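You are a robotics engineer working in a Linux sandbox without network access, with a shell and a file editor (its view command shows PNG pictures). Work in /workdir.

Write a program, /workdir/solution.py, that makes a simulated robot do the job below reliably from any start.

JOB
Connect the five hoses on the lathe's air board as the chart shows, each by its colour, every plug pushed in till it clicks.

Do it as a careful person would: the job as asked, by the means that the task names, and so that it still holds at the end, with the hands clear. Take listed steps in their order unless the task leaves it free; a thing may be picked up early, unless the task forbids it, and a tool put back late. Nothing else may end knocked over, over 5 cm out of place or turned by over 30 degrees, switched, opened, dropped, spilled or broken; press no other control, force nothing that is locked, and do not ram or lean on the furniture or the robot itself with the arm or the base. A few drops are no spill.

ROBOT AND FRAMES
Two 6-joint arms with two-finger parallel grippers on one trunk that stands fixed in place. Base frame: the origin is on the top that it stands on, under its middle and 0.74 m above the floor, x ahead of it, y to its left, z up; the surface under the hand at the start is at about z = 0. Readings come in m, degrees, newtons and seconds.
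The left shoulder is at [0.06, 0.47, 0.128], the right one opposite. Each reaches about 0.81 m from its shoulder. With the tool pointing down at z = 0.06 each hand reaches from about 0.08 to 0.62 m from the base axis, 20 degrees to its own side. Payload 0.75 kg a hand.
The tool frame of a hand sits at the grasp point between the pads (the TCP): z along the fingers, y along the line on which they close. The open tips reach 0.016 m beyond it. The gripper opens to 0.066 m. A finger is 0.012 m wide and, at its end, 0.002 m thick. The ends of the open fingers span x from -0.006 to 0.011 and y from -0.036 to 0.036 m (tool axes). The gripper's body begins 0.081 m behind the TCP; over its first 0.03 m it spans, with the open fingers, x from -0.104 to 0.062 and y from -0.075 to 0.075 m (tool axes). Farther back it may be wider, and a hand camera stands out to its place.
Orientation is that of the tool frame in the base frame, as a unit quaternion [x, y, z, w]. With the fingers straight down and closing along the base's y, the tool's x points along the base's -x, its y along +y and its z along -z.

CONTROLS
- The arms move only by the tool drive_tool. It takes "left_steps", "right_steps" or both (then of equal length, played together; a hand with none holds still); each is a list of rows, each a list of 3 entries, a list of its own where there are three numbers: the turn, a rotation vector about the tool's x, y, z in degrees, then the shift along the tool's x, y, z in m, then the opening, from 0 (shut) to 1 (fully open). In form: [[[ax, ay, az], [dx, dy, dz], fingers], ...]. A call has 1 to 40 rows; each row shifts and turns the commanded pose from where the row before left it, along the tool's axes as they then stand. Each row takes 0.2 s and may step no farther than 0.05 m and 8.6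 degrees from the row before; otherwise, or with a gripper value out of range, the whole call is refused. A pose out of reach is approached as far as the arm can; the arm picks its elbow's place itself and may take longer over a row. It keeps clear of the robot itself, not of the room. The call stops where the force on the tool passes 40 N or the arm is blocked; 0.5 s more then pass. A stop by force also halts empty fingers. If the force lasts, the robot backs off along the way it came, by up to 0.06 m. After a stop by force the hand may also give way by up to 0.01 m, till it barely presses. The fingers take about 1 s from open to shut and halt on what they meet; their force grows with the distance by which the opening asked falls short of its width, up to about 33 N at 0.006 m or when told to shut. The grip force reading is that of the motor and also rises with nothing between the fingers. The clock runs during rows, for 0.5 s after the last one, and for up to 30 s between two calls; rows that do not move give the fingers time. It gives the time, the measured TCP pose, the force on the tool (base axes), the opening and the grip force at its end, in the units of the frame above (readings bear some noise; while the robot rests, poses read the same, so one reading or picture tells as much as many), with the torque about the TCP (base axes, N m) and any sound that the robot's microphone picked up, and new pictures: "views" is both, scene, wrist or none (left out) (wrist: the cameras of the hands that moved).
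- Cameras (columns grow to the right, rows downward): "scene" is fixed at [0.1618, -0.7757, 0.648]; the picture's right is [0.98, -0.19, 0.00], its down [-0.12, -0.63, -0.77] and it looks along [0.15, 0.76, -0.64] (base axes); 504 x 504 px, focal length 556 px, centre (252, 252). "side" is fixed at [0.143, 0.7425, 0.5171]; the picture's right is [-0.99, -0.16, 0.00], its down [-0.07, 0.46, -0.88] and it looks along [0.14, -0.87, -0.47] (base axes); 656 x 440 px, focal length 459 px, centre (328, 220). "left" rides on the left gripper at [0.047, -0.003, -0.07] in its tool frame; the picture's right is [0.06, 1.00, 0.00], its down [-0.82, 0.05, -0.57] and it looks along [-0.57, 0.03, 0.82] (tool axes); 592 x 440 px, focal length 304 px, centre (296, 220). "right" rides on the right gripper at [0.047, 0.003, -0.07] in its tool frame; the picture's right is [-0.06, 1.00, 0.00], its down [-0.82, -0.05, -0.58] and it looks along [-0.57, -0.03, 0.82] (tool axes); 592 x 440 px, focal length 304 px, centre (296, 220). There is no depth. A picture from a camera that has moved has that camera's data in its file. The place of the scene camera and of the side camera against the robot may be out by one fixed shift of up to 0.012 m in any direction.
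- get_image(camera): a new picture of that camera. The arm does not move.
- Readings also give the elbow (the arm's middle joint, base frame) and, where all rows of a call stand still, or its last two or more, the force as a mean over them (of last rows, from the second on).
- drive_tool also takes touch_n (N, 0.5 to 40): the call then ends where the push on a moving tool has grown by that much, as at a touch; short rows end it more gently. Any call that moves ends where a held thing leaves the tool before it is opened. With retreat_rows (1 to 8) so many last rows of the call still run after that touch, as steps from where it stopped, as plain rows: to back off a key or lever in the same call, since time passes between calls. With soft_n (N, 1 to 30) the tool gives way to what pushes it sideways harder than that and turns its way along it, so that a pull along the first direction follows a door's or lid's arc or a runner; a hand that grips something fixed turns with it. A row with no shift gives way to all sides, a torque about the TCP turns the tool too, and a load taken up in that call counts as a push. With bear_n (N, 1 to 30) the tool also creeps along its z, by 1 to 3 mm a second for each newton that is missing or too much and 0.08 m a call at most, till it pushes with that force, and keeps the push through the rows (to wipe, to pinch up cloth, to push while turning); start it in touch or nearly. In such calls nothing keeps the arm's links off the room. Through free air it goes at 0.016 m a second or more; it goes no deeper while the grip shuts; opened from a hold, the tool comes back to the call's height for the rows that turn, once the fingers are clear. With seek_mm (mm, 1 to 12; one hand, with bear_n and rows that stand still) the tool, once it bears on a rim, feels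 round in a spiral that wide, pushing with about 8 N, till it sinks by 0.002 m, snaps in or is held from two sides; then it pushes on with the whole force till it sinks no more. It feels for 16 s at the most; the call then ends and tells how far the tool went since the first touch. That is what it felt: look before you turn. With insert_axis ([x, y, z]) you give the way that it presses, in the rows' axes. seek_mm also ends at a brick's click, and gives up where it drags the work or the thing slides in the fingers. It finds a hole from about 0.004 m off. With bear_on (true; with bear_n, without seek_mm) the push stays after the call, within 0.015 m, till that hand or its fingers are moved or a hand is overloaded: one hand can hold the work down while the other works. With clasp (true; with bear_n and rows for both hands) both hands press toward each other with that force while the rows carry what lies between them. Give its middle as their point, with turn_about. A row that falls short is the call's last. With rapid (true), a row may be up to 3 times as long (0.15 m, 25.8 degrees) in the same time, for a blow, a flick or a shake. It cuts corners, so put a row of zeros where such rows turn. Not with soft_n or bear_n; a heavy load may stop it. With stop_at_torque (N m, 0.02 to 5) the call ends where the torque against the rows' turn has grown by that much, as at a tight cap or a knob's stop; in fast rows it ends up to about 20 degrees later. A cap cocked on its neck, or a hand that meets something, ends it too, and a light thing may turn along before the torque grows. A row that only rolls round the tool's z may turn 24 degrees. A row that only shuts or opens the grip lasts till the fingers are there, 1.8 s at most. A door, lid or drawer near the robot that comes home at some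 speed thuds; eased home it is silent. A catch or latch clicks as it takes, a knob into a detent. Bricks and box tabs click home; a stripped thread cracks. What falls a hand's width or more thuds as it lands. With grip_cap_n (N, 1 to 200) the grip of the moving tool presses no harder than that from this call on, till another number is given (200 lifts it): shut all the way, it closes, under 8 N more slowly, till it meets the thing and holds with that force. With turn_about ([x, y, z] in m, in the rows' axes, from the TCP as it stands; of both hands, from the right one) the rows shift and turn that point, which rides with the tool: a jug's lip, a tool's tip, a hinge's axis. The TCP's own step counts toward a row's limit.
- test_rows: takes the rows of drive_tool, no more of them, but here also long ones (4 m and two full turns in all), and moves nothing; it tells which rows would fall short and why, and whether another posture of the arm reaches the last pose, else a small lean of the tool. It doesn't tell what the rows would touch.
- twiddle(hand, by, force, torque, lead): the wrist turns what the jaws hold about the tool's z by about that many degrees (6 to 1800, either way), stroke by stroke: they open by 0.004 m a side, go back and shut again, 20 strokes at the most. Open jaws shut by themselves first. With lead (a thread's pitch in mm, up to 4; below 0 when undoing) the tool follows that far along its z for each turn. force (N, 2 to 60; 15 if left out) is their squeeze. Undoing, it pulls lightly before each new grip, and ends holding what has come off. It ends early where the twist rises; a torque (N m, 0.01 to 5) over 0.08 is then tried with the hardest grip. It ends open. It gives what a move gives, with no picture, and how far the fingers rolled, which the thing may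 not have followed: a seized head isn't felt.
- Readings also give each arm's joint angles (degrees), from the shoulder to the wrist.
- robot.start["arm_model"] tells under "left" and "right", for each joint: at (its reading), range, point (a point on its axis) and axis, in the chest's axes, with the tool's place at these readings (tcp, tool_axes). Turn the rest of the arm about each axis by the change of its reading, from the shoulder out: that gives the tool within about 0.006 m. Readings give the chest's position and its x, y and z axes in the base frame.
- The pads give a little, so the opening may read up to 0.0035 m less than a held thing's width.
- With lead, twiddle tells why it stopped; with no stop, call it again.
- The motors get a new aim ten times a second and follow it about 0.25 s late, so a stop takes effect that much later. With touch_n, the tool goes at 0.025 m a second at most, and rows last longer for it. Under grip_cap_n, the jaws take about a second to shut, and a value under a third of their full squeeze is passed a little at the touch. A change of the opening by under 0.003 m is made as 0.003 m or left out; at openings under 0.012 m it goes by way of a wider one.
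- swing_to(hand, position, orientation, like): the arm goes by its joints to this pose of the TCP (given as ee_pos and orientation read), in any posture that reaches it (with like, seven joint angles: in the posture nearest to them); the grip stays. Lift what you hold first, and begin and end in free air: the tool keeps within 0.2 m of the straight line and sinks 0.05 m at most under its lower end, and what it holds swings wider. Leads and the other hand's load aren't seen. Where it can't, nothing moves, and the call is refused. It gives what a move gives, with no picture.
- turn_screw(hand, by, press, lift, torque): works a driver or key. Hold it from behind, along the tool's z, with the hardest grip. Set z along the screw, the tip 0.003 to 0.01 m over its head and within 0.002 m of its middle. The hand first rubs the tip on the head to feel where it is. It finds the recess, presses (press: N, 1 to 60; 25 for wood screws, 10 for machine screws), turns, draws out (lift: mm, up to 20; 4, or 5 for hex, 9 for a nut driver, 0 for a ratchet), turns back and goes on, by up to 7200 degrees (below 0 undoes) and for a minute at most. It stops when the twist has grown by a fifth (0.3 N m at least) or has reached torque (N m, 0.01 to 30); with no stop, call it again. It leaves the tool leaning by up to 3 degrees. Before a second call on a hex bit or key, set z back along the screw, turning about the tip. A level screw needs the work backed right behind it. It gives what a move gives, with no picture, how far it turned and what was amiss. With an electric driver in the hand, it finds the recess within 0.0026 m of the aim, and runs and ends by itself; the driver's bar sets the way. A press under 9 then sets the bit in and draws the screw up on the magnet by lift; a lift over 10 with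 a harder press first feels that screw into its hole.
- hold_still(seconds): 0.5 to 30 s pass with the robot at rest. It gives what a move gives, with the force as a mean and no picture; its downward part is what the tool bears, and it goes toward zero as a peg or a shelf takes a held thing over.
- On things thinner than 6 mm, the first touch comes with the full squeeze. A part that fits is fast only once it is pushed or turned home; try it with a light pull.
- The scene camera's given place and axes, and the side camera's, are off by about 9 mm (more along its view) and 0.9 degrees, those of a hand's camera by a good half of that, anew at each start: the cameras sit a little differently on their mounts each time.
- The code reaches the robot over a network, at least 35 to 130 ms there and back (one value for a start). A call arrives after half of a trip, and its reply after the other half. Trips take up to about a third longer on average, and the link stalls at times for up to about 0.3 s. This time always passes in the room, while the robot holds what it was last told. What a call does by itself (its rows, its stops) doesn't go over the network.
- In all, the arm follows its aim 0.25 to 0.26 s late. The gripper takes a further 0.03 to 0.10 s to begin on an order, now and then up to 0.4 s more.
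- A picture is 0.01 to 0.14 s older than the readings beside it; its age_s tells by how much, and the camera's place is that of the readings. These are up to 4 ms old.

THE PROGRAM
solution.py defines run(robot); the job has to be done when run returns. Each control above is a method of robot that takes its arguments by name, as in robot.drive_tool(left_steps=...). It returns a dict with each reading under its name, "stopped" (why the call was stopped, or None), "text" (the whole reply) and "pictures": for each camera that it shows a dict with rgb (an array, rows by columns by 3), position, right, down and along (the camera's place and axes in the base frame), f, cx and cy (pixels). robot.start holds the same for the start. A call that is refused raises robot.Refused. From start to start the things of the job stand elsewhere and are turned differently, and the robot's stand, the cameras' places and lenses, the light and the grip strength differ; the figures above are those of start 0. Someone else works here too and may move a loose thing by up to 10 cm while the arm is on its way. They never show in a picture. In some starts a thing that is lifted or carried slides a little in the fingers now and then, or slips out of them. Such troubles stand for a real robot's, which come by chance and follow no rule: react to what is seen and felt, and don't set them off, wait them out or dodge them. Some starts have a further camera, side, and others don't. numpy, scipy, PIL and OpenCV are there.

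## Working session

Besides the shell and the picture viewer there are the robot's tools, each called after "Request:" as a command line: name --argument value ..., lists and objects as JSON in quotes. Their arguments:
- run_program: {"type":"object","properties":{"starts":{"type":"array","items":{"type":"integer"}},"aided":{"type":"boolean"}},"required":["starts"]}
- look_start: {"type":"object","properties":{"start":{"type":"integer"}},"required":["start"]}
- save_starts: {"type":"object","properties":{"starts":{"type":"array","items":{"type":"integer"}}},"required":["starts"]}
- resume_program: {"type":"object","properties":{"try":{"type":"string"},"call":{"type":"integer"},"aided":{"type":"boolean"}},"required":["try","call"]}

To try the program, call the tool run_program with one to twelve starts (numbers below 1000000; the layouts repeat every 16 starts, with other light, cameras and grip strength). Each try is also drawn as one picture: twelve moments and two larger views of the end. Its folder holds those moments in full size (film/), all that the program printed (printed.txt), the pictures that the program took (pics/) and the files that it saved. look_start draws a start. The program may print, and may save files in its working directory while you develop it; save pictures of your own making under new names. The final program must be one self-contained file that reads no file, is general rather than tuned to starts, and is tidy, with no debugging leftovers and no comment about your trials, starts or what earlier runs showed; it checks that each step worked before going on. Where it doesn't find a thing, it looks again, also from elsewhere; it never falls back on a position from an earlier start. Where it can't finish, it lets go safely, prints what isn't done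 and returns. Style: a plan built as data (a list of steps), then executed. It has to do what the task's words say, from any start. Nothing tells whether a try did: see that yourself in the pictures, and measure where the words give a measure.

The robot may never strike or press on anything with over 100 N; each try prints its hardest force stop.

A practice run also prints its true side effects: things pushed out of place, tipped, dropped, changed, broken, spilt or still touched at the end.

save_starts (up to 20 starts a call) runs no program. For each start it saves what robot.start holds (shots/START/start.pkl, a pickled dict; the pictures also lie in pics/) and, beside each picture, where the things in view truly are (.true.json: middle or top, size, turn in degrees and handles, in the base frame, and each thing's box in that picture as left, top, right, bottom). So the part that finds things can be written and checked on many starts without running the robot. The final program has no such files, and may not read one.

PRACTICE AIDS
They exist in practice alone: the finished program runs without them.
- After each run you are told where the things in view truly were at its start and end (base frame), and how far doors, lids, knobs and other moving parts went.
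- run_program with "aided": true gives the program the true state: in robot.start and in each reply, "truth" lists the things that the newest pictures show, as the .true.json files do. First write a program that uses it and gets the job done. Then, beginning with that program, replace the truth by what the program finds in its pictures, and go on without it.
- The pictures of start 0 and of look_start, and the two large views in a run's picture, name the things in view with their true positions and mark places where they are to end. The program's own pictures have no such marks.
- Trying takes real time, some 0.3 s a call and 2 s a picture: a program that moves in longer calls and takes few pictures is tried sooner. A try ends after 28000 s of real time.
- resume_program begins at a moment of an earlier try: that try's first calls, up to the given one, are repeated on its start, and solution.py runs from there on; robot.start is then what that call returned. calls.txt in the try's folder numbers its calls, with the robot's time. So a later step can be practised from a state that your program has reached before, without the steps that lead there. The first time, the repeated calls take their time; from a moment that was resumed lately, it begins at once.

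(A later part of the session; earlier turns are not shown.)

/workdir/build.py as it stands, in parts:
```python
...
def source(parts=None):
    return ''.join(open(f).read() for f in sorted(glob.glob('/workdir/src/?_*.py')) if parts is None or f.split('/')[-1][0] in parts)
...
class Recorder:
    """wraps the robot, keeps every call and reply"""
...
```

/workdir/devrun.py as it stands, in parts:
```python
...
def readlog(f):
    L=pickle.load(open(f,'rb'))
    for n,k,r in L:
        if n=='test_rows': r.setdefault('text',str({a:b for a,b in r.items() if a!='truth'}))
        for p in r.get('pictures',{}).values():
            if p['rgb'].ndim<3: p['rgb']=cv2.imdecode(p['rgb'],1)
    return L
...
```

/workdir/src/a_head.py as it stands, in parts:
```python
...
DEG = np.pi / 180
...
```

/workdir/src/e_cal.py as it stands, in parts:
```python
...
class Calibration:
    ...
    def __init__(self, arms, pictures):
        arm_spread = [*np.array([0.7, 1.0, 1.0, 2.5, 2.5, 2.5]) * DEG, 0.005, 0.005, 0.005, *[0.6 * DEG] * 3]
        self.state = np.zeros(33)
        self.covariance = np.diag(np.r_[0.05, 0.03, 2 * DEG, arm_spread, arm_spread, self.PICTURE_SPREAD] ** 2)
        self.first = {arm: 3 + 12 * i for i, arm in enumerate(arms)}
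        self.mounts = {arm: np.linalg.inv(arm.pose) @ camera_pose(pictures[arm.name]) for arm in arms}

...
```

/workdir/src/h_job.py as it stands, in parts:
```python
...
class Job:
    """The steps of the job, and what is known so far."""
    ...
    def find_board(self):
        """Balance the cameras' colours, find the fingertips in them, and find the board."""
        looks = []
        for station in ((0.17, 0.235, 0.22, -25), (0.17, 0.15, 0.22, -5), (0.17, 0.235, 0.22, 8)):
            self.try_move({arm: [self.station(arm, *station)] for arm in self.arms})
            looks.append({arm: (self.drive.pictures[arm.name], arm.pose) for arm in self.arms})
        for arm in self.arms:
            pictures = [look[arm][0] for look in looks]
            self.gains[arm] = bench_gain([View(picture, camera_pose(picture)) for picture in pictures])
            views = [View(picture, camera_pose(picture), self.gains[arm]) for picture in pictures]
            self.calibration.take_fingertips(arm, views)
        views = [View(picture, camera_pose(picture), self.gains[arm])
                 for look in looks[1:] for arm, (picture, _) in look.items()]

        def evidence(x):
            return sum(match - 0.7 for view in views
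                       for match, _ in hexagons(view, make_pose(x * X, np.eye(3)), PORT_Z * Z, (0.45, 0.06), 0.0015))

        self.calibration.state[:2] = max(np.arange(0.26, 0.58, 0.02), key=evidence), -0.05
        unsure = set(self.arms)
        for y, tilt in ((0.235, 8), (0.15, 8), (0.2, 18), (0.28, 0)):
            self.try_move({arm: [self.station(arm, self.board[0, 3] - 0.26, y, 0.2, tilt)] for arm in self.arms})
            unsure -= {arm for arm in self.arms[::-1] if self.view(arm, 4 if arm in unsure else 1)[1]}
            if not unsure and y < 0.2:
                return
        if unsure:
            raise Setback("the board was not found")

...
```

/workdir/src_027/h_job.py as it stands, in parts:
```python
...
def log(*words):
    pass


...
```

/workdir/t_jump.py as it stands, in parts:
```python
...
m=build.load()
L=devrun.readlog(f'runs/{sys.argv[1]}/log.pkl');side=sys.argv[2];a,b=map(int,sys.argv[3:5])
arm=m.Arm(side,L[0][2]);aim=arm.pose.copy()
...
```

Request:
run_program --starts '[24,26,27,28,29,30]' --aided true

```text
start 24: the program ran to its end; ended at 1177 s after 850 calls; force stops 1, the hardest at 40 N; side effects: none; picture: runs/030_start24/film.png
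truly, at the start (base frame, m): blue hose middle [0.209, 0.19, 0.004]; blue hose plug middle [0.19, 0.36, 0.007], turned -121.0 degrees; blue hose plug middle [0.227, 0.02, 0.007], turned -108.0 degrees; yellow hose middle [0.34, 0.162, 0.004]; yellow hose plug middle [0.39, 0.325, 0.007], turned -137.0 degrees; yellow hose plug middle [0.29, -0.002, 0.007], turned -141.0 degrees; white hose middle [0.329, -0.074, 0.004]; white hose plug middle [0.347, 0.095, 0.007], turned 175.0 degrees; white hose plug middle [0.294, -0.241, 0.009], turned -13.0 degrees; red hose middle [0.23, -0.225, 0.004]; red hose plug middle [0.207, -0.055, 0.007], turned -121.0 degrees; red hose plug middle [0.252, -0.394, 0.007], turned -111.0 degrees; green hose middle [0.365, -0.285, 0.005]; green hose plug middle [0.29, -0.132, 0.008], turned 138.0 degrees; green hose plug middle [0.424, -0.445, 0.007], turned -34.0 degrees; hose chart middle [0.644, -0.06, 0.193], turned -90.0 degrees
truly, at the end (base frame, m): blue hose middle [0.334, 0.156, 0.039]; blue hose plug middle [0.42, 0.075, 0.046], turned 131.0 degrees; blue hose plug middle [0.42, 0.23, 0.046], turned -25.0 degrees; yellow hose middle [0.332, 0.091, 0.035]; yellow hose plug middle [0.42, 0.15, 0.046], turned -93.0 degrees; yellow hose plug middle [0.42, 0.025, 0.046], turned -90.0 degrees; white hose middle [0.327, -0.06, 0.038]; white hose plug middle [0.419, -0.025, 0.046], turned 90.0 degrees; white hose plug middle [0.419, -0.095, 0.046], turned 92.0 degrees; red hose middle [0.331, -0.211, 0.038]; red hose plug middle [0.419, -0.28, 0.046], turned -96.0 degrees; red hose plug middle [0.42, -0.145, 0.046], turned -88.0 degrees; green hose middle [0.334, -0.27, 0.035]; green hose plug middle [0.419, -0.195, 0.046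], turned 96.0 degrees; green hose plug middle [0.419, -0.35, 0.046], turned 75.0 degrees; black filter knob middle [0.1, 0.71, 0.159], turned -90.0 degrees

start 26: the program ran to its end; ended at 1115 s after 838 calls; force stops 2, the hardest at 40 N; side effects: none; picture: runs/030_start26/film.png
truly, at the start (base frame, m): blue hose middle [0.132, 0.081, 0.004]; blue hose plug middle [0.153, 0.25, 0.007], turned -134.0 degrees; blue hose plug middle [0.11, -0.089, 0.007], turned -121.0 degrees; yellow hose middle [0.197, 0.072, 0.005]; yellow hose plug middle [0.204, 0.243, 0.007], turned -3.0 degrees; yellow hose plug middle [0.198, -0.099, 0.008], turned 171.0 degrees; white hose middle [0.397, -0.098, 0.004]; white hose plug middle [0.4, 0.073, 0.007], turned -125.0 degrees; white hose plug middle [0.394, -0.269, 0.007], turned -123.0 degrees; red hose middle [0.168, -0.165, 0.004]; red hose plug middle [0.217, -0.001, 0.008], turned -23.0 degrees; red hose plug middle [0.123, -0.33, 0.007], turned 165.0 degrees; green hose middle [0.244, -0.259, 0.004]; green hose plug middle [0.3, -0.098, 0.007], turned -143.0 degrees; green hose plug middle [0.188, -0.421, 0.007], turned -141.0 degrees; hose chart middle [0.644, -0.06, 0.193], turned -90.0 degrees
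truly, at the end (base frame, m): blue hose middle [0.334, 0.156, 0.039]; blue hose plug middle [0.419, 0.075, 0.046], turned 90.0 degrees; blue hose plug middle [0.42, 0.23, 0.046], turned 87.0 degrees; yellow hose middle [0.332, 0.092, 0.035]; yellow hose plug middle [0.419, 0.15, 0.046], turned -94.0 degrees; yellow hose plug middle [0.42, 0.025, 0.046], turned -88.0 degrees; white hose middle [0.328, -0.057, 0.038]; white hose plug middle [0.42, -0.025, 0.046], turned -44.0 degrees; white hose plug middle [0.42, -0.095, 0.046], turned 81.0 degrees; red hose middle [0.332, -0.21, 0.036]; red hose plug middle [0.419, -0.28, 0.046], turned 108.0 degrees; red hose plug middle [0.42, -0.145, 0.046], turned 24.0 degrees; green hose middle [0.333, -0.271, 0.039]; green hose plug middle [0.419, -0.35, 0.046], turned 111.0 degrees; green hose plug middle [0.419, -0.195, 0.046], turned -136.0 degrees; black filter knob middle [0.1, 0.71, 0.159], turned -90.0 degrees

start 27: the program ran to its end; ended at 1105 s after 814 calls; force stops 0; side effects: none; picture: runs/030_start27/film.png
truly, at the start (base frame, m): blue hose middle [0.204, 0.034, 0.004]; blue hose plug middle [0.251, 0.198, 0.007], turned -143.0 degrees; blue hose plug middle [0.156, -0.13, 0.007], turned -130.0 degrees; yellow hose middle [0.288, 0.156, 0.004]; yellow hose plug middle [0.269, 0.326, 0.007], turned -115.0 degrees; yellow hose plug middle [0.306, -0.014, 0.007], turned -119.0 degrees; white hose middle [0.347, -0.052, 0.004]; white hose plug middle [0.369, 0.118, 0.007], turned -131.0 degrees; white hose plug middle [0.325, -0.222, 0.007], turned -129.0 degrees; red hose middle [0.216, -0.246, 0.004]; red hose plug middle [0.251, -0.079, 0.007], turned -141.0 degrees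; red hose plug middle [0.182, -0.414, 0.007], turned -131.0 degrees; green hose middle [0.383, -0.32, 0.004]; green hose plug middle [0.369, -0.149, 0.007], turned -119.0 degrees; green hose plug middle [0.398, -0.49, 0.007], turned -117.0 degrees; hose chart middle [0.644, -0.067, 0.193], turned -89.0 degrees
truly, at the end (base frame, m): blue hose middle [0.333, 0.157, 0.038]; blue hose plug middle [0.419, 0.23, 0.046], turned 101.0 degrees; blue hose plug middle [0.419, 0.075, 0.046], turned 86.0 degrees; yellow hose middle [0.331, 0.092, 0.035]; yellow hose plug middle [0.419, 0.15, 0.046], turned -146.0 degrees; yellow hose plug middle [0.419, 0.025, 0.046], turned 65.0 degrees; white hose middle [0.328, -0.057, 0.035]; white hose plug middle [0.42, -0.025, 0.046], turned 169.0 degrees; white hose plug middle [0.419, -0.095, 0.046], turned 74.0 degrees; red hose middle [0.331, -0.211, 0.039]; red hose plug middle [0.419, -0.28, 0.046], turned -110.0 degrees; red hose plug middle [0.419, -0.145, 0.046], turned -94.0 degrees; green hose middle [0.334, -0.27, 0.036]; green hose plug middle [0.42, -0.195, 0.046], turned 95.0 degrees; green hose plug middle [0.419, -0.35, 0.046], turned 73.0 degrees; black filter knob middle [0.1, 0.71, 0.159], turned -90.0 degrees

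start 28: the program ran to its end; ended at 1115 s after 833 calls; force stops 0; side effects: none; picture: runs/030_start28/film.png
truly, at the start (base frame, m): blue hose middle [0.379, 0.171, 0.007]; blue hose plug middle [0.333, 0.336, 0.007], turned 21.0 degrees; blue hose plug middle [0.402, 0.002, 0.008], turned -180.0 degrees; yellow hose middle [0.348, 0.211, 0.004]; yellow hose plug middle [0.402, 0.374, 0.007], turned -138.0 degrees; yellow hose plug middle [0.292, 0.05, 0.007], turned -146.0 degrees; white hose middle [0.373, -0.081, 0.004]; white hose plug middle [0.36, 0.09, 0.007], turned -119.0 degrees; white hose plug middle [0.386, -0.252, 0.007], turned -117.0 degrees; red hose middle [0.218, -0.259, 0.004]; red hose plug middle [0.213, -0.088, 0.007], turned -128.0 degrees; green hose middle [0.267, -0.195, 0.004]; green hose plug middle [0.254, -0.024, 0.007], turned -120.0 degrees; green hose plug middle [0.279, -0.365, 0.007], turned -117.0 degrees; hose chart middle [0.644, -0.06, 0.193], turned -90.0 degrees
truly, at the end (base frame, m): blue hose middle [0.335, 0.154, 0.036]; blue hose plug middle [0.419, 0.23, 0.046], turned -91.0 degrees; blue hose plug middle [0.42, 0.075, 0.046], turned -90.0 degrees; yellow hose middle [0.331, 0.092, 0.038]; yellow hose plug middle [0.419, 0.15, 0.046], turned 114.0 degrees; yellow hose plug middle [0.42, 0.025, 0.046], turned -37.0 degrees; white hose middle [0.328, -0.058, 0.036]; white hose plug middle [0.419, -0.096, 0.046], turned -89.0 degrees; white hose plug middle [0.42, -0.025, 0.046], turned -90.0 degrees; red hose middle [0.332, -0.211, 0.039]; red hose plug middle [0.42, -0.28, 0.046], turned -138.0 degrees; red hose plug middle [0.42, -0.145, 0.046], turned -95.0 degrees; green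 hose middle [0.334, -0.27, 0.035]; green hose plug middle [0.419, -0.195, 0.046], turned 99.0 degrees; green hose plug middle [0.42, -0.35, 0.046], turned 70.0 degrees; black filter knob middle [0.1, 0.71, 0.159], turned -90.0 degrees

start 29: the program ran to its end; ended at 1123 s after 811 calls; force stops 1, the hardest at 40 N; side effects: none; picture: runs/030_start29/film.png
truly, at the start (base frame, m): blue hose middle [0.368, 0.216, 0.007]; blue hose plug middle [0.337, 0.384, 0.008], turned -172.0 degrees; blue hose plug middle [0.397, 0.048, 0.007], turned 12.0 degrees; yellow hose middle [0.231, 0.126, 0.004]; yellow hose plug middle [0.289, 0.287, 0.007], turned -141.0 degrees; yellow hose plug middle [0.173, -0.035, 0.007], turned -145.0 degrees; white hose middle [0.362, 0.019, 0.004]; white hose plug middle [0.385, 0.188, 0.007], turned -123.0 degrees; white hose plug middle [0.341, -0.151, 0.007], turned -125.0 degrees; red hose middle [0.23, -0.209, 0.004]; red hose plug middle [0.253, -0.039, 0.007], turned -137.0 degrees; red hose plug middle [0.207, -0.378, 0.007], turned -127.0 degrees; green hose middle [0.396, -0.225, 0.004]; green hose plug middle [0.39, -0.054, 0.007], turned -122.0 degrees; green hose plug middle [0.403, -0.396, 0.007], turned -119.0 degrees; hose chart middle [0.637, -0.053, 0.193], turned -90.0 degrees
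truly, at the end (base frame, m): blue hose middle [0.334, 0.149, 0.039]; blue hose plug middle [0.419, 0.23, 0.046], turned 86.0 degrees; blue hose plug middle [0.419, 0.075, 0.046], turned 94.0 degrees; yellow hose middle [0.33, 0.093, 0.04]; yellow hose plug middle [0.419, 0.025, 0.046], turned 171.0 degrees; yellow hose plug middle [0.419, 0.15, 0.046], turned -78.0 degrees; white hose middle [0.328, -0.057, 0.035]; white hose plug middle [0.42, -0.025, 0.046], turned -131.0 degrees; white hose plug middle [0.419, -0.096, 0.046], turned -45.0 degrees; red hose middle [0.331, -0.21, 0.037]; red hose plug middle [0.419, -0.145, 0.046], turned -63.0 degrees; red hose plug middle [0.419, -0.28, 0.046], turned -57.0 degrees; green hose middle [0.333, -0.27, 0.04]; green hose plug middle [0.419, -0.195, 0.047], turned 76.0 degrees; green hose plug middle [0.419, -0.35, 0.046], turned 59.0 degrees; run capacitor middle [0.45, -0.735, 0.044], turned -90.0 degrees

start 30: the program ran to its end; ended at 1185 s after 860 calls; force stops 0; side effects: none; picture: runs/030_start30/film.png
truly, at the start (base frame, m): blue hose middle [0.127, 0.06, 0.004]; blue hose plug middle [0.069, 0.221, 0.007], turned -107.0 degrees; blue hose plug middle [0.184, -0.101, 0.007], turned -95.0 degrees; yellow hose middle [0.397, 0.142, 0.005]; yellow hose plug middle [0.407, 0.312, 0.007], turned 174.0 degrees; yellow hose plug middle [0.396, -0.03, 0.007], turned 2.0 degrees; white hose middle [0.376, -0.039, 0.004]; white hose plug middle [0.364, 0.131, 0.007], turned -125.0 degrees; white hose plug middle [0.391, -0.209, 0.007], turned -74.0 degrees; red hose middle [0.243, -0.274, 0.004]; red hose plug middle [0.242, -0.103, 0.007], turned -129.0 degrees; red hose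 plug middle [0.244, -0.445, 0.007], turned -119.0 degrees; green hose middle [0.374, -0.279, 0.01]; green hose plug middle [0.42, -0.115, 0.008], turned -14.0 degrees; green hose plug middle [0.335, -0.446, 0.007], turned 166.0 degrees; hose chart middle [0.644, -0.06, 0.193], turned -90.0 degrees
truly, at the end (base frame, m): blue hose middle [0.334, 0.156, 0.04]; blue hose plug middle [0.42, 0.075, 0.046], turned 86.0 degrees; blue hose plug middle [0.42, 0.23, 0.046], turned 88.0 degrees; yellow hose middle [0.331, 0.091, 0.035]; yellow hose plug middle [0.419, 0.15, 0.046], turned 108.0 degrees; yellow hose plug middle [0.42, 0.025, 0.046], turned -46.0 degrees; white hose middle [0.329, -0.058, 0.034]; white hose plug middle [0.42, -0.095, 0.046], turned -107.0 degrees; white hose plug middle [0.419, -0.025, 0.046], turned -12.0 degrees; red hose middle [0.331, -0.212, 0.04]; red hose plug middle [0.419, -0.28, 0.046], turned 92.0 degrees; red hose plug middle [0.419, -0.146, 0.046], turned 93.0 degrees; green hose middle [0.334, -0.272, 0.037]; green hose plug middle [0.419, -0.195, 0.046], turned -89.0 degrees; green hose plug middle [0.419, -0.35, 0.046], turned -90.0 degrees; run capacitor middle [0.45, -0.735, 0.044], turned -90.0 degrees
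```

```bash
cd /workdir && python3 rep.py 030 | sed 's/!the \([a-z]*\) plug has slipped out of the fingers/!slip/g'
```

```text
030_start24 |9:rP 21C 10.9|51:UrP  10.90x18C 10.8|105:rVALVE 11x 6.6 shS28x 7.5 rg22C 10.4|181:lTEST/-20 20C 12.9|224:UlTEST  12.80x28C 13.0|284:lGAUGE 13x 7.0 sh19C 13.4|343:*rOPEN |355:rOPEN 19C 11.6|393:UrOPEN  11.60x19C 12.1|449:rB 12x 6.9 sh30x 8.6 rg19C 12.0|528:lOUT 20C 11.9|568:UlOUT  12.00x20C 12.7|625:lSUPPLY 13x 7.1 sh28C 12.2|687:rCLOSE 21C 13.7|727:UrCLOSE  13.80x19C 11.5|781:rA 13x 7.5 sh22C 13.0|838:V 12.7 13.2 12.3 12.5 10.5 10.7 11.6 11.2 11.5|850 left [] 
030_start26 |9:*rP/28 |21:rP 18C 11.3|60:UrP  11.20x21C 12.9|116:rVALVE 12x 6.5 sh26C 12.1|175:lTEST 21C 11.0|214:UlTEST  11.33x26C 12.9|272:lGAUGE 12x 6.4 shS27x 6.5 rg30C 12.8|354:rCLOSE 24C 13.8|393:UrCLOSE  13.90x22C 11.1|447:rA 13x 7.1 sh26C 13.0|513:lOUT/-20 20C 12.2|555:UlOUT  12.20x16C 12.3|610:lSUPPLY 13x 6.9 sh22C 11.5|682:rOPEN 14C 11.7|720:UrOPEN  11.98x18C 11.4|772:rB 11x 6.4 sh25C 11.9|826:V 12.2 11.4 11.5 12.9 11.7 11.6 14.1 11.2 11.0|838 left [] 
030_start27 |9:rP 25C 10.7|49:UrP  10.60x27C 11.4|104:rVALVE 11x 5.8 sh30C 11.1|165:rOPEN 18C 11.0|202:UrOPEN  10.90x24C 11.4|258:rB 11x 5.9 sh21C 12.7|316:lTEST w23C 12.8|368:UlTEST  12.80x30C 11.0|425:lGAUGE 13x 6.9 sh31x 6.5 rg21C 12.8|504:lOUT 23C 11.6|542:UlOUT  11.90x25C 10.6|599:lSUPPLY 13x 6.8 sh23C 11.4|658:rCLOSE 18C 11.4|695:UrCLOSE  11.40x18C 11.4|747:rA 12x 7.0 sh27C 13.5|802:V 10.6 10.8 11.5 12.7 11.4 11.2 12.5 11.3 11.1|814 left [] 
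030_start28 |9:rP/-20 24C 13.0|49:UrP  12.70x27C 11.2|107:rVALVE 12x 6.6 sh0x 6.9 rg23C 11.7|184:lOUT 18C 12.2|222:UlOUT  12.10x20C 11.4|275:lSUPPLY 11x 7.2 sh20C 12.4|335:rOPEN 23C 11.3|374:UrOPEN  11.50x23C 11.9|430:rB 12x 6.8 sh32C 12.5|493:lTEST 19C 13.5|532:UlTEST  13.40x26C 13.2|589:lGAUGE 13x 7.3 sh36x 7.6 rg27C 13.2|670:rCLOSE 21C 13.2|709:UrCLOSE  13.20x21C 13.4|765:rA 11x 7.1 sh25C 14.0|821:V 11.3 13.0 12.0 13.2 11.6 10.9 11.6 13.4 12.0|833 left [] 
030_start29 |9:rP 20C 10.9|46:UrP  10.80x18C 10.9|101:rVALVE 13x 7.6 shS32C 11.1|165:rCLOSE 19C 13.9|202:UrCLOSE  13.84x17C 11.4|254:rA 13x 7.6 sh18C 13.2|314:lOUT 19C 11.3|351:UlOUT  11.20x23x 8.3 sh24C 11.9|431:lSUPPLY 12x 6.9 sh18C 12.0|484:lTEST 15C 11.2|523:UlTEST  10.80x28C 11.1|579:lGAUGE 11x 7.5 sh26C 12.9|642:*rOPEN/20 |654:rOPEN 19C 10.9|691:UrOPEN  10.80x19C 10.9|743:rB 12x 7.1 sh24C 13.0|799:V 11.4 10.8 11.7 13.0 11.1? 10.9 13.5 11.0 10.7|811 left [] 
030_start30 |9:rOPEN 24C 11.8|48:UrOPEN  11.80xw24C 10.9|116:rB 12x 7.0 sh21C 12.0|173:rP 21C 10.8|211:UrP  10.90x32C 12.8|268:rVALVE 12x 6.3 sh29x 7.9 rg26C 10.9|349:*lTEST |361:lTEST 18C 11.0|397:UlTEST  10.90x25C 11.0|453:lGAUGE 11x 4.5 sh37x 6.6 rg29C 13.2|535:lOUT 28C 11.4|573:UlOUT  11.60xw24C 11.9|642:lSUPPLY 12x 7.1 sh25C 12.3|700:rCLOSE 19C 13.7|740:UrCLOSE  13.76x23C 13.3|794:rA 13x 6.8 sh22C 13.6|848:V 11.7 11.3 12.5 13.0 10.5 11.5 11.3 11.4 10.6|860 left [] 
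```

```bash
cd /workdir && export OMP_NUM_THREADS=1 OPENBLAS_NUM_THREADS=1; cp -r src src_030; cat > t_board.py <<'E'
import sys,glob,devrun,build,numpy as np,types
src=build.source()
def mod(y0,sy,syaw):
    m=types.ModuleType('hose');sys.modules['hose']=m;m.log=lambda *w:None
    s=src.replace('key=evidence), -0.05',f'key=evidence), {y0}').replace('np.r_[0.05, 0.03, 2 * DEG,',f'np.r_[0.05, {sy}, {syaw} * DEG,')
    exec(compile(s,'s','exec'),m.__dict__);return m
for d in sorted(glob.glob('runs/028_*'))+sorted(glob.glob('runs/030_*')):
    L=devrun.readlog(d+'/log.pkl')[:12];o=d[5:]
    for cfg in ((-0.05,.03,2),(0,.08,4),(0.08,.08,4),(-.2,.08,4)):
        m=mod(*cfg);R=build.Recorder(None,L);j=m.Job(R)
        try: j.find_board();o+=' | %d %.0f %.0f %.1f'%(len(R.log),*j.calibration.state[:2]*1000,j.calibration.state[2]/m.DEG)
        except Exception as e: o+=' | '+repr(e)[:30]
    print(o,flush=True)
E
timeout 560 python3 t_board.py
```

```text
028_start101 | 6 426 -49 0.7 | 6 426 -47 0.9 | 6 426 -46 1.0 | 6 426 -49 0.7
028_start105 | 6 378 -57 0.2 | 6 378 -57 0.2 | 8 377 -60 -0.1 | 6 378 -58 0.1
028_start109 | 6 431 -57 0.3 | 6 431 -57 0.3 | 8 430 -58 0.2 | 6 431 -58 0.1
028_start110 | 6 427 -55 0.0 | 6 427 -56 -0.1 | 6 435 -59 0.8 | 6 427 -56 -0.1
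028_start111 | 6 434 -65 -0.5 | 6 434 -65 -0.6 | 6 433 -64 -0.6 | 6 434 -66 -0.7
028_start96 | 6 426 -65 -0.4 | 6 426 -66 -0.5 | 6 427 -61 0.0 | 6 426 -67 -0.7
028_start98 | 6 329 -57 0.1 | 6 329 -57 0.1 | 6 331 -59 0.1 | 6 330 -58 0.1
030_start24 | 6 433 -57 0.1 | 6 433 -53 0.3 | 6 433 -53 0.4 | 6 433 -58 0.1
030_start26 | 6 430 -60 -0.1 | 6 430 -56 0.1 | 8 431 -58 -0.1 | 6 430 -61 -0.2
030_start27 | 6 429 -59 0.7 | 6 430 -61 1.0 | 8 428 -58 0.6 | 6 429 -59 0.6
030_start28 | 6 430 -61 -0.1 | 6 431 -61 -0.1 | 6 431 -61 -0.1 | 6 431 -63 -0.3
030_start29 | 6 432 -56 0.5 | 6 432 -55 0.6 | 6 434 -55 0.8 | 6 432 -56 0.4
030_start30 | 6 427 -59 0.1 | 6 427 -59 0.1 | 8 429 -62 -0.4 | 6 428 -60 -0.1
```

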